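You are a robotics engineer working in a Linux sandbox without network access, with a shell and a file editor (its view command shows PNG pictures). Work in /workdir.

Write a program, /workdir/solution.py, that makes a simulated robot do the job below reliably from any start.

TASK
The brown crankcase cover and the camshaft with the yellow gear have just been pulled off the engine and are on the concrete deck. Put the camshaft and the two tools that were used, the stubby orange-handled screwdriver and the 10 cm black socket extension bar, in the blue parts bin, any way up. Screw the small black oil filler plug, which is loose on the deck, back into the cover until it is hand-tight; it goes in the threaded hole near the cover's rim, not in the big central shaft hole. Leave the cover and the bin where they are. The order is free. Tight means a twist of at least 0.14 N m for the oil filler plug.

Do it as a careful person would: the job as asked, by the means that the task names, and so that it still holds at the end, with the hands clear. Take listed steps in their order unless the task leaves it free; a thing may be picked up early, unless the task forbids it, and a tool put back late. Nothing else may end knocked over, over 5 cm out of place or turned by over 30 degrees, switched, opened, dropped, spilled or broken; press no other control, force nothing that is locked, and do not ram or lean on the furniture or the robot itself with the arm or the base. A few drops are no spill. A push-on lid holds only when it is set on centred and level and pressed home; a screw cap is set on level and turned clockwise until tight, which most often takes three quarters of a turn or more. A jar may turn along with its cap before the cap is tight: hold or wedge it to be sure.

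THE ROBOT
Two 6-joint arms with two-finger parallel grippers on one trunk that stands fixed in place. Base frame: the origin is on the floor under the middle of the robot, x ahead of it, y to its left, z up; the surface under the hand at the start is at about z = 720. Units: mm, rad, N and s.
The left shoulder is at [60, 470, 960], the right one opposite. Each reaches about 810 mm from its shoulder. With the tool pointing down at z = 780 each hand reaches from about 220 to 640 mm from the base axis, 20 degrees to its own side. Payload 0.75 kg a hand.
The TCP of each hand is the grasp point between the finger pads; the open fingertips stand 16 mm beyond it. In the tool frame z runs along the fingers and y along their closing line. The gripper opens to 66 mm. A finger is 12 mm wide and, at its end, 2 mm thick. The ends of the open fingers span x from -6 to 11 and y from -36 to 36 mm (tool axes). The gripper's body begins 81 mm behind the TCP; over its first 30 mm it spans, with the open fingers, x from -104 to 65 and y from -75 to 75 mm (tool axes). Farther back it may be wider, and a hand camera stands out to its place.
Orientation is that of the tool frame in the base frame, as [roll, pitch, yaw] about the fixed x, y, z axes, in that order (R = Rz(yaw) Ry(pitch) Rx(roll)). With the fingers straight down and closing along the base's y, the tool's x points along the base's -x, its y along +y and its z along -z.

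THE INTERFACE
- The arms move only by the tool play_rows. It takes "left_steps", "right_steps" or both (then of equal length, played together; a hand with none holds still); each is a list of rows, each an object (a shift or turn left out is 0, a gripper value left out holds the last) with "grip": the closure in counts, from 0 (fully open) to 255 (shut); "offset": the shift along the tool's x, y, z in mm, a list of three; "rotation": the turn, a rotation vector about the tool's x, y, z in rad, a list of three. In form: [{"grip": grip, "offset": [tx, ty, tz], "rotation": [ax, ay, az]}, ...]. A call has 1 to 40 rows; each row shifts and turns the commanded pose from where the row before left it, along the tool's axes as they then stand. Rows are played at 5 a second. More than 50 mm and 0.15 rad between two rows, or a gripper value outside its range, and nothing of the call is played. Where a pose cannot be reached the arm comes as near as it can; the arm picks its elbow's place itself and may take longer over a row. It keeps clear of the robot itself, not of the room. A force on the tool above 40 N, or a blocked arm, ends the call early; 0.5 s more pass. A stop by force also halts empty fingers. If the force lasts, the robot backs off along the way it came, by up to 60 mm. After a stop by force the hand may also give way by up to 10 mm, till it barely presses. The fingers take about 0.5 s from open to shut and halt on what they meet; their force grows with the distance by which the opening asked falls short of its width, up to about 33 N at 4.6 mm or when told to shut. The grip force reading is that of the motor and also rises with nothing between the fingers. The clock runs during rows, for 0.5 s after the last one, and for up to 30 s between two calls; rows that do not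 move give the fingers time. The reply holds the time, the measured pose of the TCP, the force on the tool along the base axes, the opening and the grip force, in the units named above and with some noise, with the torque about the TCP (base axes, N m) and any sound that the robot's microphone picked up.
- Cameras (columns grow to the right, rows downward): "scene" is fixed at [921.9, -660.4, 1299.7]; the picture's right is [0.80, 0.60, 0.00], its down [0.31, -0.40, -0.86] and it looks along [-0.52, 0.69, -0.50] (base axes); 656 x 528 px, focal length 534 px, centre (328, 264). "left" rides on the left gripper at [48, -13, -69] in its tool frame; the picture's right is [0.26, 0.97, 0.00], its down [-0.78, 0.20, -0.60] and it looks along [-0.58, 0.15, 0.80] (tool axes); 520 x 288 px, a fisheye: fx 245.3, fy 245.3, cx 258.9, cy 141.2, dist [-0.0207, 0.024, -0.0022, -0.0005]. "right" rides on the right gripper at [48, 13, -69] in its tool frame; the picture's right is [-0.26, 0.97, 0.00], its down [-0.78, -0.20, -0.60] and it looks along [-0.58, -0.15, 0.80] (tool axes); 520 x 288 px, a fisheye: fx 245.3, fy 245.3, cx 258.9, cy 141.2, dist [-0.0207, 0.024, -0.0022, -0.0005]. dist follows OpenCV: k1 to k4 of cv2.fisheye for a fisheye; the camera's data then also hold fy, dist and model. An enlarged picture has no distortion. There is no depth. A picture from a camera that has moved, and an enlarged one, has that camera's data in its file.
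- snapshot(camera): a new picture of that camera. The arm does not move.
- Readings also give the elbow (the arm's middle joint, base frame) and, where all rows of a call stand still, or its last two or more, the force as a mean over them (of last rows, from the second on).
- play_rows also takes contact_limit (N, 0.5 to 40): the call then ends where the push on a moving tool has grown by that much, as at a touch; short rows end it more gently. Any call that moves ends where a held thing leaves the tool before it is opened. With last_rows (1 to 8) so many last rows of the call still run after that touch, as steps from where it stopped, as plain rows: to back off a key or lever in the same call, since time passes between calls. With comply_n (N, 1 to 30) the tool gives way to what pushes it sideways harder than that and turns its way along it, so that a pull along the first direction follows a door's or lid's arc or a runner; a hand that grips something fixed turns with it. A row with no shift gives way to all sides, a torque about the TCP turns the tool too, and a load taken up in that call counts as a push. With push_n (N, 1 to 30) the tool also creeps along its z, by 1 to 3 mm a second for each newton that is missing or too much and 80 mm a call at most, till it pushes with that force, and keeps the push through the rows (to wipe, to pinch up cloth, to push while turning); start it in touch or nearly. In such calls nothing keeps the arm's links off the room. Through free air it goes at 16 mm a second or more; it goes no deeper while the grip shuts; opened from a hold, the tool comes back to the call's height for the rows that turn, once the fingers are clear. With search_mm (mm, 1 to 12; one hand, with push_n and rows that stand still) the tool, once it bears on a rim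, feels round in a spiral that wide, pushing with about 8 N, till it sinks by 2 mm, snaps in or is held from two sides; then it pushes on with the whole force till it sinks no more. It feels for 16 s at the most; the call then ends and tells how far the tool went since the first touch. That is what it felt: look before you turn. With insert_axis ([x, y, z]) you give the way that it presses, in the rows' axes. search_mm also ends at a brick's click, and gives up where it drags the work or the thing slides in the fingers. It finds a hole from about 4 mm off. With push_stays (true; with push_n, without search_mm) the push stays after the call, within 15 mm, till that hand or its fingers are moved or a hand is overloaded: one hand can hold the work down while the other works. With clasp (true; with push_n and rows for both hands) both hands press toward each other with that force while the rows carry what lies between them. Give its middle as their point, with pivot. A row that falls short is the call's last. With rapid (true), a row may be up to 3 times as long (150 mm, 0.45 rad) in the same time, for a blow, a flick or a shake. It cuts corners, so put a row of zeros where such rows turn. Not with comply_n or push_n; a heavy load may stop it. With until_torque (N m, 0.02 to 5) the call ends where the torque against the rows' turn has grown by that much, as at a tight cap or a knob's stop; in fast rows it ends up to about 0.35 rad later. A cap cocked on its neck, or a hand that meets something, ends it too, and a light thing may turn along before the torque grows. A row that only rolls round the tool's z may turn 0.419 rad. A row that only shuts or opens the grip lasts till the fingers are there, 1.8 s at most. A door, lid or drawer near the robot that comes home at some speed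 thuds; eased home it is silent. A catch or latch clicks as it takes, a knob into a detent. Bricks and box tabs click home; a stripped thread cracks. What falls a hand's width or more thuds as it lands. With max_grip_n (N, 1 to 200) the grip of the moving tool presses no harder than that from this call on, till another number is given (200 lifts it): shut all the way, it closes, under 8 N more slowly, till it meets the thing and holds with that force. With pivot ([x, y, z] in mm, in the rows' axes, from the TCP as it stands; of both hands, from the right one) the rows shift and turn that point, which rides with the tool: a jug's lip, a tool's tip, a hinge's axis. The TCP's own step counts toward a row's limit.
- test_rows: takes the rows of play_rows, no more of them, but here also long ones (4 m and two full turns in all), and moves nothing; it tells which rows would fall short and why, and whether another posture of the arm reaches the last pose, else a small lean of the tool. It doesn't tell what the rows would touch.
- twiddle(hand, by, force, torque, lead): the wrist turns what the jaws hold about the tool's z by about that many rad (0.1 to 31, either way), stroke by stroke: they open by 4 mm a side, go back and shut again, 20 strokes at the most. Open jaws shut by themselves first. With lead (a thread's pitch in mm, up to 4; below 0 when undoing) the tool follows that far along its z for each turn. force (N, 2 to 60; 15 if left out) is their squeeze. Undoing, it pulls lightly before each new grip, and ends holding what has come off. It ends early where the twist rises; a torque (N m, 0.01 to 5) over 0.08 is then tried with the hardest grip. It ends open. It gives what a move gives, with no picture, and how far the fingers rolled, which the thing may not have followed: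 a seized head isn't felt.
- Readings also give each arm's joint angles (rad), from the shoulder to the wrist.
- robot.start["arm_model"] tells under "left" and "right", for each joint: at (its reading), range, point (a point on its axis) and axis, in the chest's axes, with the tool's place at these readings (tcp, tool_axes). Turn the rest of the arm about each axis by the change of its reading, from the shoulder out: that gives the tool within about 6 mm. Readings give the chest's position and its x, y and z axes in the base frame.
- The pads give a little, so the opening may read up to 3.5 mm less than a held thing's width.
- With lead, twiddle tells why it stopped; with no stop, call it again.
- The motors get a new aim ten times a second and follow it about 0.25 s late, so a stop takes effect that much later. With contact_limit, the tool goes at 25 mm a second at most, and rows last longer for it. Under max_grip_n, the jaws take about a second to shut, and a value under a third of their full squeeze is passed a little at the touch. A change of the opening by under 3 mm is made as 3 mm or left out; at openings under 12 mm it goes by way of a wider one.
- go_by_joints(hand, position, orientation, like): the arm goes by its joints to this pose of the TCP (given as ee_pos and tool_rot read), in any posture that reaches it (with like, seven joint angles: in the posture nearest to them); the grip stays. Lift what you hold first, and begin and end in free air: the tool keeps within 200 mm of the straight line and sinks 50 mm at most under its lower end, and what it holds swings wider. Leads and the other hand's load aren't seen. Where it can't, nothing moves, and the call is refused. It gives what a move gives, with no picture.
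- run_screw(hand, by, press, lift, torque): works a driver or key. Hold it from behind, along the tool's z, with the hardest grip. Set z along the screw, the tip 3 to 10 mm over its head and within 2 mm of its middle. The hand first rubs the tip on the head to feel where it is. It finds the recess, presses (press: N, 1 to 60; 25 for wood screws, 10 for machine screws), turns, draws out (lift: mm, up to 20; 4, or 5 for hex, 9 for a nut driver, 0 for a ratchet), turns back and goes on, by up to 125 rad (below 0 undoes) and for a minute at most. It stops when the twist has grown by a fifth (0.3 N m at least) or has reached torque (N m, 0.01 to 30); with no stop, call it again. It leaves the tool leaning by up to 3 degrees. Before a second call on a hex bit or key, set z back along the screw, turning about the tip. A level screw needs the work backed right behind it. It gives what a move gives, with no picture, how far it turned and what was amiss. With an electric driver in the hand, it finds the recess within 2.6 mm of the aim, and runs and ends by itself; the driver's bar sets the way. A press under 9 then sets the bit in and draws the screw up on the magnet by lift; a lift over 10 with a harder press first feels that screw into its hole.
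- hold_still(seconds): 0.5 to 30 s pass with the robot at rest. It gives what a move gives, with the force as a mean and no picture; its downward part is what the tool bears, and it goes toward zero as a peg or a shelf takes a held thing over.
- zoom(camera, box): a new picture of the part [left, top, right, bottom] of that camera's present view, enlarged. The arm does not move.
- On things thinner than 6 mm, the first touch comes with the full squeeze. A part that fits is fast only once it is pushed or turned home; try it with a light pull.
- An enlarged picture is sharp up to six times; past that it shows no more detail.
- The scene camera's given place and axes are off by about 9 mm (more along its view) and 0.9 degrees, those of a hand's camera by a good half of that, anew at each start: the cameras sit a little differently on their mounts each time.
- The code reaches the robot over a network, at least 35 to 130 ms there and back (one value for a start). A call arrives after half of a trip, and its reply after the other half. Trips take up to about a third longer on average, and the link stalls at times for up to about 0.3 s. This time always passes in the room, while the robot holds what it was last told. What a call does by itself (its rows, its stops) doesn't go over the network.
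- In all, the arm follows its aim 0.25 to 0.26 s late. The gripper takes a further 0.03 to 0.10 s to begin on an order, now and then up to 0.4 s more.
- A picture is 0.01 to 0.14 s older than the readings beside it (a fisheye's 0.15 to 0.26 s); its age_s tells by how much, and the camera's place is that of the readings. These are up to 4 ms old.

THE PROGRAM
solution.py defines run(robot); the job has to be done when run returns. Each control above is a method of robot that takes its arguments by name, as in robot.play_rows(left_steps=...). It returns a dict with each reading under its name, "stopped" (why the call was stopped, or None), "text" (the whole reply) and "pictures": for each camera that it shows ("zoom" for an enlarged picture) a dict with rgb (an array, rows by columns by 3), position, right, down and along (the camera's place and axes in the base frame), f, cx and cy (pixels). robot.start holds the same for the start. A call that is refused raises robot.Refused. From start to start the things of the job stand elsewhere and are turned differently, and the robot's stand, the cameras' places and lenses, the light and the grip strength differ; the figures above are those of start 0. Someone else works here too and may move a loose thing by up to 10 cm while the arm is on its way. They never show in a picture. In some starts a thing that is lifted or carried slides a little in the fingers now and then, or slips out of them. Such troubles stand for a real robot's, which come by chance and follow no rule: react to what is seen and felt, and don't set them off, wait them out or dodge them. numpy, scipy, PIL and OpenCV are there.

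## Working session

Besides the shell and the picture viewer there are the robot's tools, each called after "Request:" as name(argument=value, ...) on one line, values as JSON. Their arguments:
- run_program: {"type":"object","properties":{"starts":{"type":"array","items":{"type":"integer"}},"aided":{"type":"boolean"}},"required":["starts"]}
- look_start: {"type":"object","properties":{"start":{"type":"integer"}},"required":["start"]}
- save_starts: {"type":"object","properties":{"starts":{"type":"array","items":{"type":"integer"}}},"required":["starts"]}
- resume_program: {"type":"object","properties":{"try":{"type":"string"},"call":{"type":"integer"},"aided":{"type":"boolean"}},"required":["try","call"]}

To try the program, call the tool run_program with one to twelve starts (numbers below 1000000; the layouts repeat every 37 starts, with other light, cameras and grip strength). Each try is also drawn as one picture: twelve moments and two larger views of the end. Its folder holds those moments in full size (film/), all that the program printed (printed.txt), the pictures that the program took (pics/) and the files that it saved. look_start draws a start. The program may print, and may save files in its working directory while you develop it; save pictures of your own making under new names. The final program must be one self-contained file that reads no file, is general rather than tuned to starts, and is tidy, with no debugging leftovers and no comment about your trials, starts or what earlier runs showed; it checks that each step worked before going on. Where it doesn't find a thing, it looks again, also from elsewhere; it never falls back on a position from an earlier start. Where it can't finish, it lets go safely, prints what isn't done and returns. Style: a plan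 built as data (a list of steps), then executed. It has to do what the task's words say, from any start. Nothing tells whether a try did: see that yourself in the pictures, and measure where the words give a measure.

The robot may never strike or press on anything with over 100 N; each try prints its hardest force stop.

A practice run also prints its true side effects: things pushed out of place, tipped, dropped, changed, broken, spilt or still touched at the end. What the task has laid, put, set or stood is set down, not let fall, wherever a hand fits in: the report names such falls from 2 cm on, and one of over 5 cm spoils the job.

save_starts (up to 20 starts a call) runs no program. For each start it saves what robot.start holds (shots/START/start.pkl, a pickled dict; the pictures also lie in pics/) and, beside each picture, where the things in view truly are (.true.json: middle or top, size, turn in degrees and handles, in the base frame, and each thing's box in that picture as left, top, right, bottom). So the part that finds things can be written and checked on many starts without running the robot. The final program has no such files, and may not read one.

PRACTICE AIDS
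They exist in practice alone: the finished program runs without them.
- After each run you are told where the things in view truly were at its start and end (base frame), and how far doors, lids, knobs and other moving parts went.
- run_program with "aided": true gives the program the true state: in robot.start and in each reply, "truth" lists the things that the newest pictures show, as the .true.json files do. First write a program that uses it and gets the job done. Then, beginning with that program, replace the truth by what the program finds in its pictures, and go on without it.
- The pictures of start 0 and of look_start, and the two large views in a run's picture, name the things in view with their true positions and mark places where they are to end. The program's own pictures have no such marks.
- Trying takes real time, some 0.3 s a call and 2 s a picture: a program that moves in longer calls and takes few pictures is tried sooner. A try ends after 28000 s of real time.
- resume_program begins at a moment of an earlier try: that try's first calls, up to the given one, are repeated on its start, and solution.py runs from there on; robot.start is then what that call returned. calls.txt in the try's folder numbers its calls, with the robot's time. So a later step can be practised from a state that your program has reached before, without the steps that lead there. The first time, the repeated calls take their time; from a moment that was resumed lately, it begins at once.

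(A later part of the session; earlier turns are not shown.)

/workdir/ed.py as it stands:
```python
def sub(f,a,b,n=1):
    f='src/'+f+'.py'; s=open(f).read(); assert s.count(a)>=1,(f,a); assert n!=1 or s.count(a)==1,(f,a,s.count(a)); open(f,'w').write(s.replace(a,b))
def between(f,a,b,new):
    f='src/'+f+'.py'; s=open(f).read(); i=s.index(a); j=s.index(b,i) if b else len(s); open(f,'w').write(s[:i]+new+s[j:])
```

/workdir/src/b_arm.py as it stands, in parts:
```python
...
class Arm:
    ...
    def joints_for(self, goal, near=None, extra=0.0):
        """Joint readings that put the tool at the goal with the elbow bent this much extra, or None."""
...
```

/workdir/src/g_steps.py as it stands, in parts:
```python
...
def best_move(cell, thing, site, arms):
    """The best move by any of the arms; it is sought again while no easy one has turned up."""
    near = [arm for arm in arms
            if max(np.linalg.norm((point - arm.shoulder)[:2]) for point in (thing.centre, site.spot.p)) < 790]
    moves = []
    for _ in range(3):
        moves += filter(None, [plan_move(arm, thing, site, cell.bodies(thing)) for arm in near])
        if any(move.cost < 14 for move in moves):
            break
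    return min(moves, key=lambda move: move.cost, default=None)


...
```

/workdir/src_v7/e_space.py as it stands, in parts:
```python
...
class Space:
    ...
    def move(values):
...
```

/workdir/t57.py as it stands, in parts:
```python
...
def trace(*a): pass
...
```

```bash
cd /workdir && cat src/e_space.py src/f_cell.py
```

```text
# ---------------------------------------------------------------- room to move

FINGER_END = 16.0
PAD_MIDDLE = 2.5
WRIST_BEHIND, FOREARM, LOWEST_ELBOW, STRAIGHT_ELBOW = 200.0, 300.0, (300.0, 60.0), 0.2
LEAST_ROOM, GOOD_ROOM, AMPLE_ROOM = 4.5, 8.0, 20.0
LONGEST_FALL = 43.0
HALF_RIGHTED = np.radians(66)
NOTHING = np.zeros((0, 3))
CHANCE = np.random.default_rng(0)
BIN_AREA, BIN_INSIDE = (45.0, 90.0), (68.0, 110.0)
PLATE = block((-200, PLATE_FRONT), (-600, 600), PLATE_HEIGHTS)
HAND_BODY = [block((-21, 21), (-76, 76), (-72, -101)), block((20, 65), (-26, 26), (-70, -96)),
             np.array([(x, y, z) for x, z in ((-104, -95), (-113, -118), (-76, -138), (-68, -112)) for y in (-26, 26)]),
             block((-72, 20), (-24, 24), (-120, -136)), block((-36, 22), (-24, 24), (-100, -135)),
             rod(38, -130, -235)]

# Where a thing is to be set down: the spot, the half sizes of the area round it (in the spot's
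# axes), the best place in it, whether it must stand, and the thing that takes it or else the
# outline on the deck that it must stay within.
Site = namedtuple("Site", "spot half best upright holder outline", defaults=(False, None, None))
Move = namedtuple("Move", "cost arm grasp place")


def skin(parts, step=10.0):
    """Points spread over the surfaces of convex parts."""
    points = []
    for part in parts:
        for corners in part[ConvexHull(part).simplices]:
            n = int(np.linalg.norm(corners - np.roll(corners, 1, 0), axis=1).max() / step) + 1
            points.append(np.array([(i, j, n - i - j) for i in range(n + 1) for j in range(n + 1 - i)]) @ corners / n)
    points = np.vstack([part for part in parts if len(part) < 20] + points)
    return points[np.unique((points / step).round(), axis=0, return_index=True)[1]]


@functools.cache
def hand_skin(opening):
    return np.vstack([skin(fingers(opening), 8.0), skin(HAND_BODY)])


class Space:
    """The deck and the bodies on it, each taken as a column that reaches down to the deck."""

    def __init__(self, parts):
        self.columns = [(np.unique(ConvexHull(part[:, :2]).equations.round(3), axis=0), part.min(0), part.max(0))
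                        for part in parts]

    def margins(self, points, limit):
        """For each column near the points, how far they are beside it and above it."""
        low, high = points.min(0) - limit, points.max(0) + limit
        for sides, first, last in self.columns:
            if (first[:2] < high[:2]).all() and (last > low).all():
                yield (sides[:, :2] @ points[:, :2].T + sides[:, 2:]).max(0), points[:, 2] - last[2]

    def gaps(self, points, limit=AMPLE_ROOM):
        gaps = np.full(len(points), limit)
        for beside, above in self.margins(points, limit):
            gaps = np.minimum(gaps, np.maximum(beside, above))
        return gaps

    def hand_gaps(self, tool, opening, load=NOTHING, landing=AMPLE_ROOM):
        """Gaps round the hand and its load (points in the tool frame).

        The fingertips and the load have landing added to their height over the deck.
        """
        own = hand_skin(round(opening))
        points = tool(np.vstack([own, load]))
        height = points[:, 2] - DECK + landing
        height[:len(own)] -= landing * (own[:, 2] < -15)
        return np.minimum(self.gaps(points), height)

    def lift_needed(self, points):
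        """How far the points have to be raised to be well clear of every column."""
        return max([0.0] + [np.max(GOOD_ROOM - above - 9 * np.maximum(beside - GOOD_ROOM, 0))
                            for beside, above in self.margins(points, AMPLE_ROOM)])


def crowding(gaps):
    """A smooth cost of narrow gaps."""
    return (5 * np.log1p(np.sum(np.exp((5 - gaps) / 2) - np.exp((5 - AMPLE_ROOM) / 2)))
            + 0.5 * np.maximum(6 - gaps, 0).sum())


def strain(arm, tool, rise=0.0):
    """Cost of a pose and the way up from it: it grows steeply near the ends of the arm's reach."""
    wrist = tool.p - WRIST_BEHIND * tool.R[:, 2] - arm.shoulder
    reach = max(np.linalg.norm(wrist), np.linalg.norm(wrist + rise * UP))
    from_elbow = np.hypot(max(np.hypot(*wrist[:2]) - LOWEST_ELBOW[0], 0), min(wrist[2] - LOWEST_ELBOW[1], 0))
    beyond = max(reach - 2 * FOREARM * np.cos((arm.least_bend - STRAIGHT_ELBOW) / 2), from_elbow - FOREARM + 3) + 2
    roll = abs(wrap(heading(tool.R[:, 1]) - np.pi / 2 - heading(wrist)))
    return (0.002 * max(reach - 550, 0) ** 2 + 0.6 * max(beyond, 0) ** 1.5 + 0.1 * max(230 - reach, 0)
            + 12 * (1 + tool.R[2, 2]) + 100 * max(roll - 2.7, 0) ** 2)


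def optimise(cost, ranges, rounds):
    """Good points within the ranges, the cheapest first, by evolving a crowd of them."""
    low, high = np.transpose(ranges)
    crowd = sorted(((cost(x), tuple(x)) for x in CHANCE.uniform(low, high, (20 * rounds, len(low)))))
    for size, spread in ((24, 0.15), (10, 0.06), (4, 0.03)):
        for k, (value, x) in enumerate(crowd[:size]):
            step, stride = spread, np.zeros(len(low))
            for _ in range(24 * rounds // size):
                change = step * (high - low) * CHANCE.normal(size=len(low)) * (CHANCE.random(len(low)) < 0.5)
                ahead = np.clip(x + change + stride * CHANCE.normal(1, 1), low, high)
                trial = cost(ahead)
                if trial < value:
                    value, x, stride, step = trial, tuple(ahead), 0.5 * (stride + ahead - x), step * 1.3
                else:
                    stride, step = 0.8 * stride, step * 0.95
            crowd[k] = value, x
        crowd.sort()
    return [np.array(x) for _, x in crowd[:24]]


def grasp_pose(thing, station, spin, lean, flip):
    """Tool pose that closes across the thing's axis at a station, leaning about the closing line."""
    axis = thing.pose.R[:, 2]
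    across = unit(thing.pose.R[:, 1] * (1, 1, 0) if thing.upright else cross(UP, axis))
    y = np.sign(flip) * turn(spin * axis) @ across
    z = turn(lean * y) @ unit(y[2] * y - UP)
    axes = np.c_[cross(y, z), y, z]
    point, ground = thing.pose([0, 0, station]), thing.pose(thing.corners)[:, 2].min()
    slant = 5.5 * abs(axes[2, 0]) + (thing.hold.width / 2 + 5) * abs(y[2])
    beyond = min((point[2] - ground - thing.hold.tips - slant) / -z[2], FINGER_END)
    return Pose(point - axes @ (PAD_MIDDLE, 0, FINGER_END - beyond), axes), beyond


def landing_pose(thing, held, site, x, y, yaw, lean, lean_to):
    """Pose of the held thing as it touches the site; one that lies too flat is righted only in part."""
    if site.upright or thing.upright:
        axes = thing.pose.R
        sideways = cross(axes[:, 2], UP)
        tilt = np.arctan2(np.linalg.norm(sideways), axes[2, 2])
        tilt -= HALF_RIGHTED if tilt > HALF_RIGHTED + 0.2 else 0.0
        axes = yaw_turn(yaw) @ turn(tilt * unit(sideways + 1e-12)) @ axes
    else:
        axes = pointing_down(site.spot.p, yaw, lean, lean_to).R @ held.R
    return thing.set_down(axes, site.spot([x, y, 0]))


def clearing_height(site):
    return BIN_RIM + 15 if site.half == BIN_AREA else 30.0


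def plan_move(arm, thing, site, others):
    """The best way for the arm to take the thing (unless it holds it) to the site, or None."""
    space = Space(others)
    at_grasp = Space(others + [thing.pose(part) for part in thing.body if np.ptp(part[:, 0]) > FULL_OPENING])
    hold, surface = thing.hold, skin(thing.body) if any(site.half) else NOTHING
    rise, width = clearing_height(site), arm.opening if arm.load else hold.width
    stands = site.upright or thing.upright

    def move(values):
        grasp, beyond = (thing.pose @ arm.held.inverse(), 9.0) if arm.load else grasp_pose(thing, *values[5:])
        held = grasp.inverse() @ thing.pose
        landing = landing_pose(thing, held, site, *values[:5])
        place, drop, sink = landing @ held.inverse(), 0.0, 0.0
        if stands:
            gaps = space.hand_gaps(place, width + 12, held(surface))
        else:
            drop = space.lift_needed(np.vstack([place(hand_skin(round(width + 12))), landing(surface)]))
            sink = drop + max(landing(thing.middle)[2] - site.spot.p[2] - thing.rests[-1](thing.middle)[2], 0)
            place, gaps = place.shifted(drop * UP), np.array([AMPLE_ROOM])
        cost = strain(arm, place, rise) + 0.0003 * np.sum((values[:2] - site.best) ** 2)
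        cost += 0.1 * (sink + drop) + 0.3 * max(sink - 15, 0) + 0.6 * max(drop - 10, 0)
        if site.outline is not None:
            cost += sink
            cost += max(0, (site.outline @ [*landing(thing.middle)[:2], 1]).max())
            cost -= 0.15 * space.gaps(landing(surface), 80.0).min()
        if not arm.load:
            gaps = np.r_[gaps, at_grasp.hand_gaps(grasp, width + 18)]
            cost += strain(arm, grasp, 30.0) + 12 * grasp.R[2, 1] ** 2 + 2 * max(4 - beyond, 0)
            cost += 0.002 * (values[5] - np.mean(hold.stretch)) ** 2 + 25 * np.clip(values[7] - hold.lean, 0, 0.4)
        return Move(cost + crowding(gaps), arm, grasp, place), gaps.min() >= LEAST_ROOM and sink < LONGEST_FALL

    out = arm.bearing(site.spot.p)
    ranges = [(-site.half[0], site.half[0]), (-site.half[1], site.half[1]),
              (out - 3.3, out + 3.3), (-0.2, 0.9), (out - 1, out + 1)]
    if not arm.load:
        ranges += [hold.stretch, (-hold.spin, hold.spin), (-0.9, 0.9), (-1, 1)]
    for values in optimise(lambda values: move(values)[0].cost, ranges, 30 if stands else 8 * len(ranges)):
        found, sound = move(values)
        poses = [found.place, found.place.shifted(rise * UP)]
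        poses += [] if arm.load else [found.grasp, found.grasp.shifted(30 * UP)]
        if sound and all(arm.joints_for(pose) is not None for pose in poses):
            return found
    return None


# ---------------------------------------------------------------- the work cell

# Left-hand poses (the right hand mirrors them): x, y, z, yaw, lean, way of the lean.
SURVEY = [(330, 260, 1030, 0, 10, 180), (300, 420, 1000, 80, 8, 0), (430, 400, 970, 35, 14, 90),
          (540, 300, 1000, -10, 18, 0), (500, 190, 990, -60, 12, -90), (400, 190, 960, -110, 12, 120),
          (420, 200, 1010, -20, 15, 150), (320, 220, 980, -150, 10, -30), (350, 380, 1040, -70, 10, -150)]
FURTHER_SURVEY = [(x + 60, y + 30, z - 20, yaw + 25, 22, 20) for x, y, z, yaw, *_ in SURVEY[:5]]
PARKED = (300, 430, 1010, 0, 0, 0)
REGION = np.array([(120, -620), (900, 680)])
FOR_BIN = ("bar", "screwdriver", "camshaft")
IN_HAND = [0.8, 0.6, 4, 0.015, 0.05, 0.02]


def mirrored(arm, x, y, z, yaw, lean, lean_to):
    return pointing_down([x, arm.side * y, z], *np.radians([arm.side * yaw, lean, arm.side * lean_to]))


class Cell:
    """Both arms and what is known of the things."""

    def __init__(self, robot):
        self.robot, self.state = robot, robot.start
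        self.arms = [Arm(self, hand) for hand in HANDS]
        self.things = make_things()
        self.deck = None

    def call(self, name, **arguments):
        self.state = getattr(self.robot, name)(**arguments)
        return self.state["stopped"]

    def rest(self):
        self.call("hold_still", seconds=0.5)

    def bodies(self, *left_out):
        left_out += tuple(arm.load for arm in self.arms)
        return [PLATE] + [thing.pose(part) for thing in self.things.values()
                          if thing.pose and thing not in left_out for part in thing.body]

    def room(self, arm, tools):
        """The narrowest gap round the hand and its load in each of the poses."""
        space = Space(self.bodies())
        load = arm.held(skin(arm.load.body)) if arm.load else NOTHING
        return np.array([space.hand_gaps(tool, arm.opening, load, 0.0).min() for tool in tools])

    def travel(self, arm, goal):
        """Move to the goal, as high over the things as is needed."""
        if arm.adrift:
            arm.jump(arm.q)
        ways, routes = [arm.ways_up(q) for q in (arm.q, arm.reach(goal))], []
        for out, back in sorted(itertools.product(*ways), key=lambda pair: len(pair[0]) + len(pair[1])):
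            path = [*out, *joint_line(out[-1], back[-1]), *back[-2::-1]]
            tools = [arm.tool_at(q) for q in path]
            gaps = self.room(arm, tools)
            wanted = [gaps[end] - 0.5 + 0.08 * np.array([tool.gap(tools[end])[0] for tool in tools]) for end in (0, -1)]
            routes.append((np.min(gaps - np.minimum(np.minimum(*wanted), 16)), path))
            if routes[-1][0] >= 0:
                break
        arm.lead(max(routes, key=lambda route: route[0])[1][1:])

    def park(self, arm):
        goal = mirrored(arm, *PARKED)
        if arm.pose.gap(goal)[0] > 30:
            self.travel(arm, goal)

    def make_way(self, arm):
        for other in self.arms:
            if other is not arm:
                self.park(other)

    def sweep(self, poses):
        """Wide views of the deck from the empty hands."""
        views, arms = [], [arm for arm in self.arms if not arm.load]
        for pose in poses:
            for arm in arms:
                if arm.pose.p[2] > DECK + 220:
                    arm.jump(arm.reach(mirrored(arm, *pose)))
                else:
                    self.travel(arm, mirrored(arm, *pose))
            self.rest()
            views += [arm.look() for arm in arms]
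        return views

    def viewpoints(self, arm, point, radius, distance, count, slant):
        """Poses that show what lies round the point from above and from different sides."""
        spots = np.array([(48 - ahead * (depth + 69), aside * (depth + 69), depth)
                          for depth in distance + np.arange(0, 81, 40)
                          for ahead in (0.15, 0.3, 0.5) for aside in (-0.7, -0.35, 0, 0.35, 0.7)])
        ring = np.vstack([disc(share * min(radius, 110), 0) for share in (0.4, 0.8)])
        worth = 45 * arm.visible(spots[:, None] + ring) - 0.06 * (np.linalg.norm(spots, axis=1) - distance)
        out, eye, options = arm.bearing(point), arm.camera_at(Pose([0, 0, 0])).p, []
        for yaw, lean in itertools.product(np.radians(range(-150, 151, 30)), np.radians(range(0, 60, 8))):
            axes = pointing_down(point, out + yaw, lean, out).R
            for spot, gain in zip(spots, worth):
                tool, ray = Pose(point - axes @ spot, axes), unit(axes @ (eye - spot))
                cost = strain(arm, tool) + 40 * abs(np.cos(slant) - ray[2]) + 0.5 * abs(yaw) - gain
                options.append((cost, ray, tool))
        options = sorted(options, key=lambda option: option[0])[:500]
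        costs, rays = (np.array([option[k] for option in options]) for k in (0, 1))
        chosen = []
        while len(chosen) < count and costs.min() < 100:
            best = np.argmin(costs)
            costs[best], (_, ray, tool) = np.inf, options[best]
            if arm.joints_for(tool, extra=0.22) is not None and self.room(arm, [tool])[0] > 15:
                chosen.append(tool)
                costs += 12 * np.exp(-np.sum((rays - ray) ** 2, 1) / 0.12)
        return sorted(chosen, key=lambda tool: np.abs(arm.joints_for(tool) - arm.q).max())

    def views_of(self, arm, point, radius, distance, count, slant=0.0):
        self.make_way(arm)
        views = []
        for tool in self.viewpoints(arm, point, radius, distance, count, slant):
            self.travel(arm, tool)
            self.rest()
            views.append(arm.look(point, radius + 15))
        return views

    def nearest_arm(self, point):
        """The arm that is best placed for a point; one that is at work there is preferred."""
        return min(self.arms, key=lambda arm: np.linalg.norm(arm.shoulder - point) + np.linalg.norm(arm.pose.p - point))

    def near_work(self, point):
        """Tell whether a point is close to the things of the job, where the hands have room."""
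        return self.deck is None or (self.deck @ [*point[:2], 1]).max() < 150

    def recognise(self, thing, views, region=REGION, ground=0.0):
        """Search the views for the thing and keep its pose if it is there; a doubtful find gets a closer look."""
        larger = [other for other in self.things.values()
                  if other is not thing and other.radius > min(thing.radius, 100)]
        taken = [other.pose(other.corners) for other in larger if not other.lost and not ground]
        pose, share = search(views, thing, *region, taken, ground)
        trace("recognise", thing.name, round(share, 2), pose and pose(thing.middle), "ground", ground)
        trust = thing.trust * (0.75 if ground else 1.0)
        if 0.6 * trust < share < trust and not ground and self.near_work(pose.p):
            centre = pose(thing.middle)
            views = self.views_of(self.nearest_arm(centre), centre, thing.radius + 20, 150, 3, slant=0.45)
            pose, share = search(views, thing, centre[:2] - 40, centre[:2] + 40, taken, ground)
            trace("closer", thing.name, round(share, 2), pose and pose(thing.middle))
        if share >= trust:
            thing.pose, thing.first_pose, thing.lost = pose, thing.first_pose or pose, False
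        return share >= trust

    def confirm(self, thing, views, layers=None):
        """Refine the thing's pose in the views; tells whether it is still where it was."""
        layers = layers or thing.layers
        shows_turn = sum(len(parts) for _, parts in layers) > 1   # one round hole does not
        pose, share = fit_outline(views, layers, thing.pose, np.multiply(ON_DECK, [1, 1, 1, 1, 1, shows_turn]), 5)
        shift = np.linalg.norm(pose(thing.middle) - thing.centre)
        trace("confirm", thing.name, round(share, 2), pose(thing.middle) - thing.centre)
        thing.lost = share < min(0.8 * thing.trust, 0.52) or shift > 8
        if not thing.lost:
            thing.pose = pose
        return not thing.lost

    def in_bin(self, thing):
        place = self.things["bin"].pose.inverse()(thing.centre)
        return (np.abs(place[:2]) < BIN_INSIDE).all() and place[2] < BIN_RIM

    def look_in_bin(self, thing):
        tub = self.things["bin"]
        views = self.views_of(self.nearest_arm(tub.centre), tub.pose(BIN_FLOOR * UP), 110, 170, 2)
        for view in views:
            view.clear &= draw_parts(view, [tub.pose(BIN_MOUTH)])
        return self.recognise(thing, views, [tub.pose.p[:2] - 115, tub.pose.p[:2] + 115], BIN_FLOOR)

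    def find(self, thing):
        """Look for a thing that is not where it was: nearby at first, then everywhere."""
        thing.lost, views = True, []
        if thing.pose:
            spot = np.r_[thing.centre[:2], DECK]
            views = self.views_of(self.nearest_arm(spot), spot, 100 + thing.radius, 190, 3, slant=0.45)
            if self.recognise(thing, views, [spot[:2] - 170, spot[:2] + 170]):
                return
        if thing.name in FOR_BIN and not self.things["bin"].lost and self.look_in_bin(thing):
            return
        for poses in (SURVEY, FURTHER_SURVEY):
            views += self.sweep(poses)
            if self.recognise(thing, views):
                return
        raise Trouble(f"the {thing.name} was not found")

    def feel_load(self, arm):
        """Tell whether the hand still holds its load; if not, that is lost somewhere below it."""
        self.rest()
        if arm.load and arm.opening < 2.5:
            thing, arm.load = arm.load, None
            thing.pose, thing.lost = thing.set_down(thing.rests[-1].R, np.r_[arm.pose.p[:2], DECK]), True
        return arm.load is not None

    def check_load(self, arm):
        """Make sure of the load; of one that stands, measure how it sits and tell how far it has slid."""
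        thing = arm.load
        if not self.feel_load(arm):
            raise Trouble(f"the {thing.name} is not in the hand")
        if not thing.upright:
            return 0.0
        view = arm.look(arm.pose(arm.held(thing.middle)), thing.radius + 15, at_load=True)
        held, share = fit_held(view, thing, arm.pose, arm.held)
        slid = np.linalg.norm(held(thing.corners) - arm.held(thing.corners), axis=1).max()
        trace("held", thing.name, round(share, 2), "slid", round(slid, 1), "w", arm.opening, held.p)
        if share < 0.45:
            return 0.0
        thing.pose, arm.held = thing.pose @ arm.held.inverse() @ held, held
        return slid


def fit_held(view, thing, tool, held):
    """The pose in the tool frame of a thing that may have slid down and swung between the pads."""
    down = -(held.R @ thing.pose.R.T)[:, 2]
    pads = Pose([PAD_MIDDLE, 0, 8], turn([0, np.arctan2(down[0], down[2]), 0]))
    local = copy.copy(view)
    local.pose = (tool @ pads).inverse() @ view.pose
    layers = [(colour, [(pads.inverse() @ held)(part) for part in parts]) for colour, parts in thing.layers]
    fits = []
    for swing, slide in itertools.product((0.0, -0.25, 0.25, -0.5, 0.5), (0, 9)):
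        slip, share = fit_outline([local], layers, Pose([0, 0, slide], turn([0, swing, 0])), IN_HAND, 6)
        fits.append((share - 0.2 * abs(swing) - 0.005 * slide, pads @ slip @ pads.inverse() @ held))
        if share > 0.85:
            break
    return max(fits, key=lambda fit: fit[0])[::-1]
```

```bash
cd /workdir && d=$(ls -d runs/052_start1315*) && ls $d && cat $d/printed.txt && cat b.sh final.sh && cat src/x_res.py src/x_cell.py
```

```text
calls.txt
film
film.png
pics
printed.txt
replay.pkl
solution.py
Done: survey the deck.
Done: put the extension bar in the bin.
Done: put the screwdriver in the bin.
Done: put the camshaft in the bin.
Trouble (set the filler plug in its hole): the right arm was stopped: stopped in row 6 (right hand): the force on the tool passed its limit at 40 N (the readings are from after the stop); the commanded pose is now the measured one.
Trouble (set the filler plug in its hole): the plug did not go into its hole.
Trouble (set the filler plug in its hole): the right arm was stopped: stopped in row 7 (right hand): the force on the tool passed its limit at 40 N (the readings are from after the stop); the commanded pose is now the measured one.
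Trouble (set the filler plug in its hole): the left arm was stopped: stopped in row 9 (left hand): the force on the tool passed its limit at 40 N (the readings are from after the stop); the commanded pose is now the measured one.
Trouble (set the filler plug in its hole): no way was found to take the plug to its place.
Trouble (screw the filler plug tight): no way was found to take the plug to its place.
Trouble (screw the filler plug tight): no way was found to take the plug to its place.
Trouble (screw the filler plug tight): no way was found to take the plug to its place.
Trouble (screw the filler plug tight): no way was found to take the plug to its place.
Trouble (screw the filler plug tight): no way was found to take the plug to its place.
Done: move the hands clear.
NOT done: set the filler plug in its hole; screw the filler plug tight.
#!/bin/bash
cd /workdir; cat src/[a-h]_*.py src/x_dbg.py src/$1.py > solution.py; python3 -c "import ast;ast.parse(open('solution.py').read())"
#!/bin/bash
cd /workdir; cat src/[a-h]_*.py | grep -vE '^\s*trace\(' > solution.py
python3 - <<'P'
import ast,re,collections
s=open('solution.py').read(); t=ast.parse(s)
names=collections.Counter(re.findall(r'[A-Za-z_]\w*',s))
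defs=[n.name for n in ast.walk(t) if isinstance(n,(ast.FunctionDef,ast.ClassDef))]+[n.id for n in ast.walk(t) if isinstance(n,ast.Name) and isinstance(n.ctx,ast.Store)]+[n.attr for n in ast.walk(t) if isinstance(n,ast.Attribute) and isinstance(n.ctx,ast.Store)]
print('once:',sorted({d for d in defs if names[d]<2}))
for f in ast.walk(t):
    if isinstance(f,ast.FunctionDef):
        st={n.id for n in ast.walk(f) if isinstance(n,ast.Name) and isinstance(n.ctx,ast.Store)}|{a.arg for a in f.args.args}
        ld={n.id for n in ast.walk(f) if isinstance(n,ast.Name) and isinstance(n.ctx,ast.Load)}
        u=st-ld-{'_','self'}
        if u: print('unused in',f.name,u)
print('lines',s.count('\n'),'longest',max(map(len,s.split('\n'))),'over120',[i+1 for i,l in enumerate(s.split('\n')) if len(l)>120])
print('suspicious',re.findall(r'\b(trace\(|truth|open\(|pickle|checkpoint)',s))
P
def st(a,tag):
    s=a.cell.state; h=a.hand
    print(tag,'tcp',a.pose.p.round(1),'yaw %.1f'%np.degrees(heading(a.pose.R[:,1])),'F',s[h+'_ft_force'],'M',s[h+'_moment'],'w',a.opening,'lag',(1e3*(a.aim-a.q)).round().astype(int))
def resume(robot,run):
    D=pickle.load(open(f'/workdir/runs/{run}/data.pkl','rb')); now=robot.start
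    class Rb: start=D['start']
    cell=Cell(Rb); cell.robot=robot; cell.state=now
    for h,a in cell.arms.items(): a.robot=robot; a.errors=D['errors'][h]; a.aim=D['log'][-1][2][h][0]
    np.set_printoptions(precision=1,suppress=True,linewidth=170)
    return cell,D
def tr(cell,*names):
    for t in cell.state.get('truth',[]):
        if t['name'] in names: print('    TRUE',{k:v for k,v in t.items() if k not in('size','box')})
import pickle
LOG=[]
class Cell:
    def __init__(self, robot):
        self.robot, self.state = robot, robot.start
        self.arms = {h: Arm(self, h) for h in HANDS}
    def call(self, name, **arguments):
        self.state = getattr(self.robot, name)(**arguments)
        LOG.append((name,{k:v for k,v in self.state.items() if k not in('pictures','text')},{h:(a.aim.copy(),) for h,a in self.arms.items()}))
        if self.state['stopped']: print('STOPPED',name,self.state['stopped'])
        return self.state["stopped"]
    def rest(self,t=0.5): self.call('hold_still',seconds=t)
SURVEY = [(330, 260, 1030, 0, 10, 180), (300, 420, 1000, 80, 8, 0), (430, 400, 970, 35, 14, 90),
          (540, 300, 1000, -10, 18, 0), (500, 190, 990, -60, 12, -90), (400, 190, 960, -110, 12, 120),
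          (420, 200, 1010, -20, 15, 150), (320, 220, 980, -150, 10, -30), (350,380,1040,-70,10,-150)]
def survey(cell):
    views=[]
    for x,y,z,yaw,lean,to in SURVEY:
        for a in cell.arms.values():
            a.jump(pointing_down([x,a.side*y,z],a.side*np.radians(yaw),np.radians(lean),a.side*np.radians(to)))
        cell.rest()
        views+=[a.look() for a in cell.arms.values()]
    e,d=calibrate({h:a.chain for h,a in cell.arms.items()},views)
    np.set_printoptions(precision=1,suppress=True,linewidth=170)
    SC=np.array([1e3]*6+[1]*3+[1e3]*2+[1]*3+[1e3]*3)
    for h,a in cell.arms.items(): a.errors=e[h]
    for v in views: cell.arms[v.hand].mask_fingers(v)
    return views
def plain(v): return dict(clear=v.clear,rgb=v.rgb,hand=v.hand,q=v.q,p=v.pose.p,R=v.pose.R,f=v.f,centre=v.centre,rp=v.read_pose.p,rR=v.read_pose.R)
```

```bash
cd /workdir && d=$(ls -d runs/052_start1315*) && ls -la $d | head; wc -l $d/calls.txt; head -c 1500 $d/calls.txt; ls $d/pics | wc -l; cat t57.py; cat src/x_dbg.py
```

```text
total 1604
drwxr-xr-x   4 agent agent    4096 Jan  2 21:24 .
drwxr-xr-x 199 agent agent   12288 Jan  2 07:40 ..
-rw-r--r--   1 agent agent   24541 Jan  1  1970 calls.txt
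drwxr-xr-x   2 agent agent    4096 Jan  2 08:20 film
-rw-r--r--   1 agent agent 1470626 Jan  1  1970 film.png
drwxr-xr-x   2 agent agent   20480 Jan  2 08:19 pics
-rw-r--r--   1 agent agent    1534 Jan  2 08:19 printed.txt
-rw-r--r--   1 agent agent    1134 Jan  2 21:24 replay.pkl
-rw-r--r--   1 agent agent   86166 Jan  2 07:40 solution.py
1129 runs/052_start1315/calls.txt
1 1.1 s go_by_joints
2 2.7 s go_by_joints
3 3.9 s hold_still
4 4.0 s zoom
5 4.1 s zoom
6 5.8 s go_by_joints
7 7.4 s go_by_joints
8 8.5 s hold_still
9 8.6 s zoom
10 8.8 s zoom
11 10.3 s go_by_joints
12 11.8 s go_by_joints
13 12.9 s hold_still
14 13.1 s zoom
15 13.3 s zoom
16 14.7 s go_by_joints
17 16.1 s go_by_joints
18 17.2 s hold_still
19 17.3 s zoom
20 17.5 s zoom
21 18.9 s go_by_joints
22 20.3 s go_by_joints
23 21.5 s hold_still
24 21.6 s zoom
25 21.7 s zoom
26 23.1 s go_by_joints
27 24.4 s go_by_joints
28 25.5 s hold_still
29 25.6 s zoom
30 25.8 s zoom
31 27.9 s go_by_joints
32 29.8 s go_by_joints
33 30.9 s hold_still
34 31.0 s zoom
35 31.2 s zoom
36 33.6 s go_by_joints
37 36.0 s go_by_joints
38 37.1 s hold_still
39 37.2 s zoom
40 37.4 s zoom
41 38.9 s go_by_joints
42 40.4 s go_by_joints
43 41.5 s hold_still
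44 41.6 s zoom
45 41.8 s zoom
46 74.6 s play_rows
47 75.7 s play_rows
48 81.2 s play_rows
49 82.3 s hold_still
50 82.4 s zoom
51 83.5 s play_rows
52 84.9 s play_rows
53 86.5 s play_rows
54 87.5 s play_rows
55 89.2 s play_rows
56 90.3 s hold_still
57 100.8 s play_rows
58 102.3 s play_rows
59 103.4 s hold_still
60 103.5 s zoom
61 106.2 s play_rows
62 108.2 s play_rows
63 109.2 s play_rows
64 110.3 s hold_still
65 112.2 s play_rows
66 114.2 s play_rows
67 122.3 s play_rows
68 123.4 s hold_still
69 123.5 s zoom
70 126.4 s play_rows
71 127.5 s hold_still
72 127.6 s zoom
73 135.8 s play_rows
74 144.5 s play_rows
75 145.7 s hold_still
76 145.8 s zoom
77 146.7 s play_rows
78 490
exec(open('rp.py').read())
def trace(*a): pass
c,V,view,calls=replay('052_start1315'); plug,cover=c.things['plug'],c.things['cover']
print('plug',plug.pose.p,np.degrees(heading(plug.pose.R[:,0])).round(),'hole',cover.pose.p)
for k in('bar','screwdriver','camshaft'): c.things[k].pose=None
first=plug.pose; L=lambda P:round(np.degrees(np.arccos(min(1,-P.R[2,2]))))
cover.pose=cover.pose.shifted([-5,9,0])
for lb in (0.6,0.68,0.76,0.84):
    for a in c.arms: a.least_bend=lb
    o=f'{lb}:'
    for name,pose in (('first',first),*((f'deck{y}',Pose([390,-30,720],yaw_turn(np.radians(y)))) for y in (0,45,90,135))):
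        plug.pose=pose; o+=f' | {name}'
        for a in c.arms:
            m=plan_move(a,plug,hole_site(c,plug),c.bodies(plug))
            o+=f' {a.hand[0]}'+(f'(l{L(m.place)} q{a.joints_for(m.place)[2]:.2f} c{m.cost:.0f})' if m else '-')
    print(o,flush=True)


import pickle, time as _t, traceback
np.set_printoptions(precision=1,suppress=True,linewidth=200)
CALLS=[0]; CELL_=[None]
def trace(*a):
    with open('log.txt','a') as f: print('[%d %.0fs]'%(CALLS[0],CELL_[0].state['time_s']),*a,file=f)
_init=Cell.__init__
def _i(self,robot): _init(self,robot); CELL_[0]=self
Cell.__init__=_i
_call=Cell.call
LAST={}; KEY=dict(bar='extension bar',screwdriver='stubby screwdriver',camshaft='camshaft',plug='oil filler plug')
def where(): return '>'.join(f.name for f in traceback.extract_stack()[:-2] if f.name not in('_c','run','attempt','<module>','play','lead','_ld','_run_module_as_main','_run_code'))[-45:]
_lead=Arm.lead
def _ld(self,path,free=True):
    names=[f.name for f in traceback.extract_stack()]
    if free and 'engage' not in names and 'enter_hole' not in names:
        out=[t for t in self.cell.things.values() if t.pose and 'pick' in names and 'travel' not in names and np.linalg.norm(t.centre-self.pose.p)<130 and t.lying and t is min(self.cell.things.values(),key=lambda u:np.linalg.norm((u.centre-self.tool_at(path[-1]).p)[:2]) if u.pose and u.lying else 1e9)]
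        sp=Space(self.cell.bodies(*out)); load=self.held(skin(self.load.body)) if self.load else NOTHING
        g=[sp.hand_gaps(self.tool_at(q),self.opening,load).min() for q in path]
        if min(g)<3.5: trace('TIGHT',np.round([g[0],min(g),g[-1]],1),np.argmin(g),len(g),where())
    return _lead(self,path,free)
Arm.lead=_ld
def _c(self,name,**k):
    CALLS[0]+=1; r=_call(self,name,**k)
    if r: trace('STOPPED',r.split(';')[0].split('(the read')[0],where())
    tx=self.state['text']
    for a in self.arms:
        F=np.linalg.norm(a.reading('ft_force'))
        if F>28: trace('FORCE',a.hand,round(F),a.reading('ft_force'),'q2 %.2f'%a.q[2],where())
    held=[KEY[a.load.name] for a in self.arms if a.load]
    for t in self.state.get('truth',[]):
        if 'centre' in t and t['name'] in list(KEY.values())+['parts bin','crankcase cover']:
            n=t['name']; c=np.array(t['centre'],float)
            if n in LAST and n not in held and np.linalg.norm(c-LAST[n])>5: trace('MOVED',n,LAST[n],c,'t',t.get('tilt'),where()); LAST[n]=c
            if n not in LAST or n in held: LAST[n]=c
    for t in self.state.get('truth',[]):
        if t['name']=='crankcase cover' and 'centre' in t:
            c=np.array(t['centre'][:2],float)+yaw_turn(np.radians(t['yaw']))[:2,:2]@(-75.5,-38.4)
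            if 'hole' in LAST and np.linalg.norm(c-LAST['hole'])>0.5: trace('CREEP',*(c-LAST['hole']).round(1),where()[-34:])
            LAST['hole']=c
    for l in tx.split('\n'):
        if 'sound' in l.lower() or 'heard' in l.lower() or 'short' in l.lower(): trace('TEXT',l[:200])
    return r
Cell.call=_c
_look=Arm.look
VIEWS=[]
def _l(self,*a,**k):
    CALLS[0]+=1; v=_look(self,*a,**k); VIEWS.append((CALLS[0],v)); return v
Arm.look=_l
def plain(v): return dict(clear=v.clear,rgb=v.rgb,hand=v.hand,q=v.q,p=v.pose.p,R=v.pose.R,f=v.f,centre=v.centre,rp=v.read_pose.p,rR=v.read_pose.R)
def checkpoint(cell,tag):
    P=lambda p:p and (p.p,p.R)
    d=dict(start={k:v for k,v in cell.first.items()} if hasattr(cell,'first') else cell.robot.start,calls=CALLS[0],deck=cell.deck,
      arms=[dict(errors=a.errors,drift=a.drift,stickiness=a.stickiness,aim=a.aim,load=a.load and a.load.name,held=P(a.held)) for a in cell.arms],
      things={n:(P(t.pose),t.lost) for n,t in cell.things.items()})
    pickle.dump(d,open(f'cp_{tag}.pkl','wb'))
def restore(robot,path,tag_lost=False):
    d=pickle.load(open(path,'rb')); now=robot.start
    class Rb: start=d['start']
    cell=Cell(Rb); cell.robot=robot; cell.state=now; cell.first=d['start']; cell.deck=d['deck']; CALLS[0]=d['calls']
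    P=lambda p:p and Pose(*p)
    for n,(p,b) in d['things'].items(): cell.things[n].pose=P(p); cell.things[n].lost=b and tag_lost
    for a,x in zip(cell.arms,d['arms']):
        a.robot=robot; a.adrift=False; a.errors,a.drift,a.stickiness,a.aim=x['errors'],x['drift'],x['stickiness'],x['aim']; a.load=x['load'] and cell.things[x['load']]; a.held=P(x['held'])
    return cell
def dump_views(): pickle.dump({'views':[dict(plain(v),n=n) for n,v in VIEWS]},open('data.pkl','wb'))
def tr(cell,*names):
    for t in cell.state.get('truth',[]):
        if t['name'] in names: print('    TRUE',{k:v for k,v in t.items() if k not in('size','box')})
def truth(cell):
    o=''
    for t in cell.state.get('truth',[]):
        if t['name'] in('oil filler plug','crankcase cover'): o+='| %s %d,%d,%d y%d t%d '%(t['name'][:3],*t['centre'],t['yaw'],t['tilt'])
    return o

_attempt=attempt
def attempt(cell,action,*a):
    r=_attempt(cell,action,*a)
    if r: trace('TROUBLE',str(r)[:70])
    return r
_run=run
def run(robot):
    try: _run(robot)
    except Exception: traceback.print_exc(file=__import__('sys').stdout)
    dump_views()
```

```bash
cd /workdir && cp -r src src_v8 && python3 - <<'E'
from ed import *
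sub('g_steps','''    return min(moves, key=lambda move: move.cost, default=None)
''','''    trace("moves", thing.name, "to", site.spot.p, [(m.arm.hand, round(m.cost), "lean", round(np.degrees(np.arccos(-m.place.R[2, 2]))), "q2", m.arm.joints_for(m.place)[2].round(2)) for m in moves], "bends", [a.least_bend for a in arms], "held", [a.load and (a.held.p, a.held.R[:, 2]) for a in arms])
    return min(moves, key=lambda move: move.cost, default=None)
''')
E
./b.sh x_none
```

```text
(no output)
```

Request:
run_program(starts=[1315,1352,1302,1300], aided=true)

```text
start 1315: the program ran to its end; ended at 736 s after 408 calls; force stops 0; side effects: stubby screwdriver was let fall 2 cm into its place; picture: runs/053_start1315/film.png
truly, at the start (base frame, mm): camshaft middle [382.0, 289.0, 793.0], turned 53.0 degrees; parts bin top [566.0, 241.0, 724.0], turned -172.0 degrees; stubby screwdriver middle [235.0, 337.0, 734.0], turned 72.0 degrees; parts bin middle [566.0, 241.0, 782.0], turned -172.0 degrees; extension bar middle [240.0, 187.0, 729.0], turned -148.0 degrees; crankcase cover middle [548.0, -70.0, 748.0], turned -160.0 degrees
truly, at the end (base frame, mm): camshaft middle [561.0, 212.0, 797.0], turned -155.0 degrees; parts bin top [566.0, 241.0, 724.0], turned -172.0 degrees; stubby screwdriver middle [577.0, 262.0, 737.0], turned 22.0 degrees; parts bin middle [566.0, 241.0, 782.0], turned -172.0 degrees; extension bar middle [563.0, 293.0, 733.0], turned 156.0 degrees; crankcase cover middle [543.0, -68.0, 748.0], turned -160.0 degrees; plaster flake middle [354.0, 659.0, 721.0], turned -40.0 degrees
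Done: survey the deck.
Done: put the extension bar in the bin.
Done: put the screwdriver in the bin.
Done: put the camshaft in the bin.
Done: set the filler plug in its hole.
The plug stands fast against 0.38 N m.
Done: screw the filler plug tight.
Done: move the hands clear.
The job is done.

start 1352: the program ran to its end; ended at 737 s after 415 calls; force stops 1, the hardest at 40 N; side effects: none; picture: runs/053_start1352/film.png
truly, at the start (base frame, mm): camshaft middle [382.0, 289.0, 793.0], turned 53.0 degrees; parts bin top [566.0, 241.0, 724.0], turned -172.0 degrees; stubby screwdriver middle [235.0, 337.0, 734.0], turned 72.0 degrees; parts bin middle [566.0, 241.0, 782.0], turned -172.0 degrees; extension bar middle [240.0, 187.0, 729.0], turned -148.0 degrees; crankcase cover middle [548.0, -70.0, 748.0], turned -160.0 degrees; oil filler plug middle [550.0, -240.0, 738.0], turned 0.0 degrees
truly, at the end (base frame, mm): camshaft middle [581.0, 200.0, 797.0], turned 170.0 degrees; parts bin top [566.0, 241.0, 724.0], turned -172.0 degrees; stubby screwdriver middle [587.0, 261.0, 737.0], turned 43.0 degrees; parts bin middle [566.0, 241.0, 782.0], turned -172.0 degrees; extension bar middle [561.0, 297.0, 733.0], turned 167.0 degrees; crankcase cover middle [546.0, -57.0, 748.0], turned -166.0 degrees; plaster flake middle [354.0, 659.0, 721.0], turned -40.0 degrees
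Done: survey the deck.
Done: put the extension bar in the bin.
Done: put the screwdriver in the bin.
Done: put the camshaft in the bin.
Done: set the filler plug in its hole.
Trouble (screw the filler plug tight): the right arm was stopped: stopped in row 3 (right hand): the force on the tool passed its limit at 40 N (the readings are from after the stop); the commanded pose is now the measured one.
The plug stands fast against 0.52 N m.
Done: screw the filler plug tight.
Done: move the hands clear.
The job is done.

start 1302: the program ran to its end; ended at 620 s after 381 calls; force stops 0; side effects: none; picture: runs/053_start1302/film.png
truly, at the start (base frame, mm): camshaft middle [299.0, 254.0, 793.0], turned -129.0 degrees; parts bin top [561.0, 239.0, 724.0], turned -88.0 degrees; stubby screwdriver middle [446.0, 442.0, 734.0], turned -100.0 degrees; parts bin middle [561.0, 239.0, 782.0], turned -88.0 degrees; extension bar middle [301.0, 131.0, 729.0], turned 29.0 degrees; crankcase cover middle [537.0, -5.0, 748.0], turned -5.0 degrees; oil filler plug middle [600.0, -240.0, 738.0], turned 0.0 degrees
truly, at the end (base frame, mm): camshaft middle [569.0, 245.0, 797.0], turned -52.0 degrees; parts bin top [561.0, 239.0, 724.0], turned -88.0 degrees; stubby screwdriver middle [492.0, 235.0, 737.0], turned -89.0 degrees; parts bin middle [561.0, 239.0, 782.0], turned -88.0 degrees; extension bar middle [530.0, 239.0, 731.0], turned -110.0 degrees; crankcase cover middle [534.0, -10.0, 748.0], turned -7.0 degrees; plaster flake middle [404.0, 659.0, 721.0], turned -40.0 degrees
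Done: survey the deck.
Done: put the extension bar in the bin.
Done: put the screwdriver in the bin.
Done: put the camshaft in the bin.
Done: set the filler plug in its hole.
The plug stands fast against 0.45 N m.
Done: screw the filler plug tight.
Done: move the hands clear.
The job is done.

start 1300: the program ran to its end; ended at 647 s after 385 calls; force stops 1, the hardest at 40 N; side effects: none; picture: runs/053_start1300/film.png
truly, at the start (base frame, mm): camshaft middle [356.0, 242.0, 793.0], turned -122.0 degrees; stubby screwdriver middle [332.0, 375.0, 734.0], turned -64.0 degrees; parts bin middle [578.0, 301.0, 782.0], turned -136.0 degrees; extension bar middle [358.0, 35.0, 729.0], turned 83.0 degrees; crankcase cover middle [566.0, 9.0, 748.0], turned -2.0 degrees
truly, at the end (base frame, mm): camshaft middle [583.0, 285.0, 797.0], turned -60.0 degrees; parts bin top [578.0, 301.0, 724.0], turned -136.0 degrees; stubby screwdriver middle [562.0, 322.0, 738.0], turned 47.0 degrees; parts bin middle [578.0, 301.0, 782.0], turned -136.0 degrees; extension bar middle [533.0, 338.0, 731.0], turned -118.0 degrees; crankcase cover middle [561.0, 7.0, 748.0], turned -3.0 degrees; plaster flake middle [404.0, 659.0, 721.0], turned -40.0 degrees
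Done: survey the deck.
Done: put the extension bar in the bin.
Done: put the screwdriver in the bin.
Done: put the camshaft in the bin.
Trouble (set the filler plug in its hole): the right arm was stopped: stopped in row 6 (right hand): the force on the tool passed its limit at 40 N (the readings are from after the stop); the commanded pose is now the measured one.
Done: set the filler plug in its hole.
The plug stands fast against 0.38 N m.
Done: screw the filler plug tight.
Done: move the hands clear.
The job is done.
```

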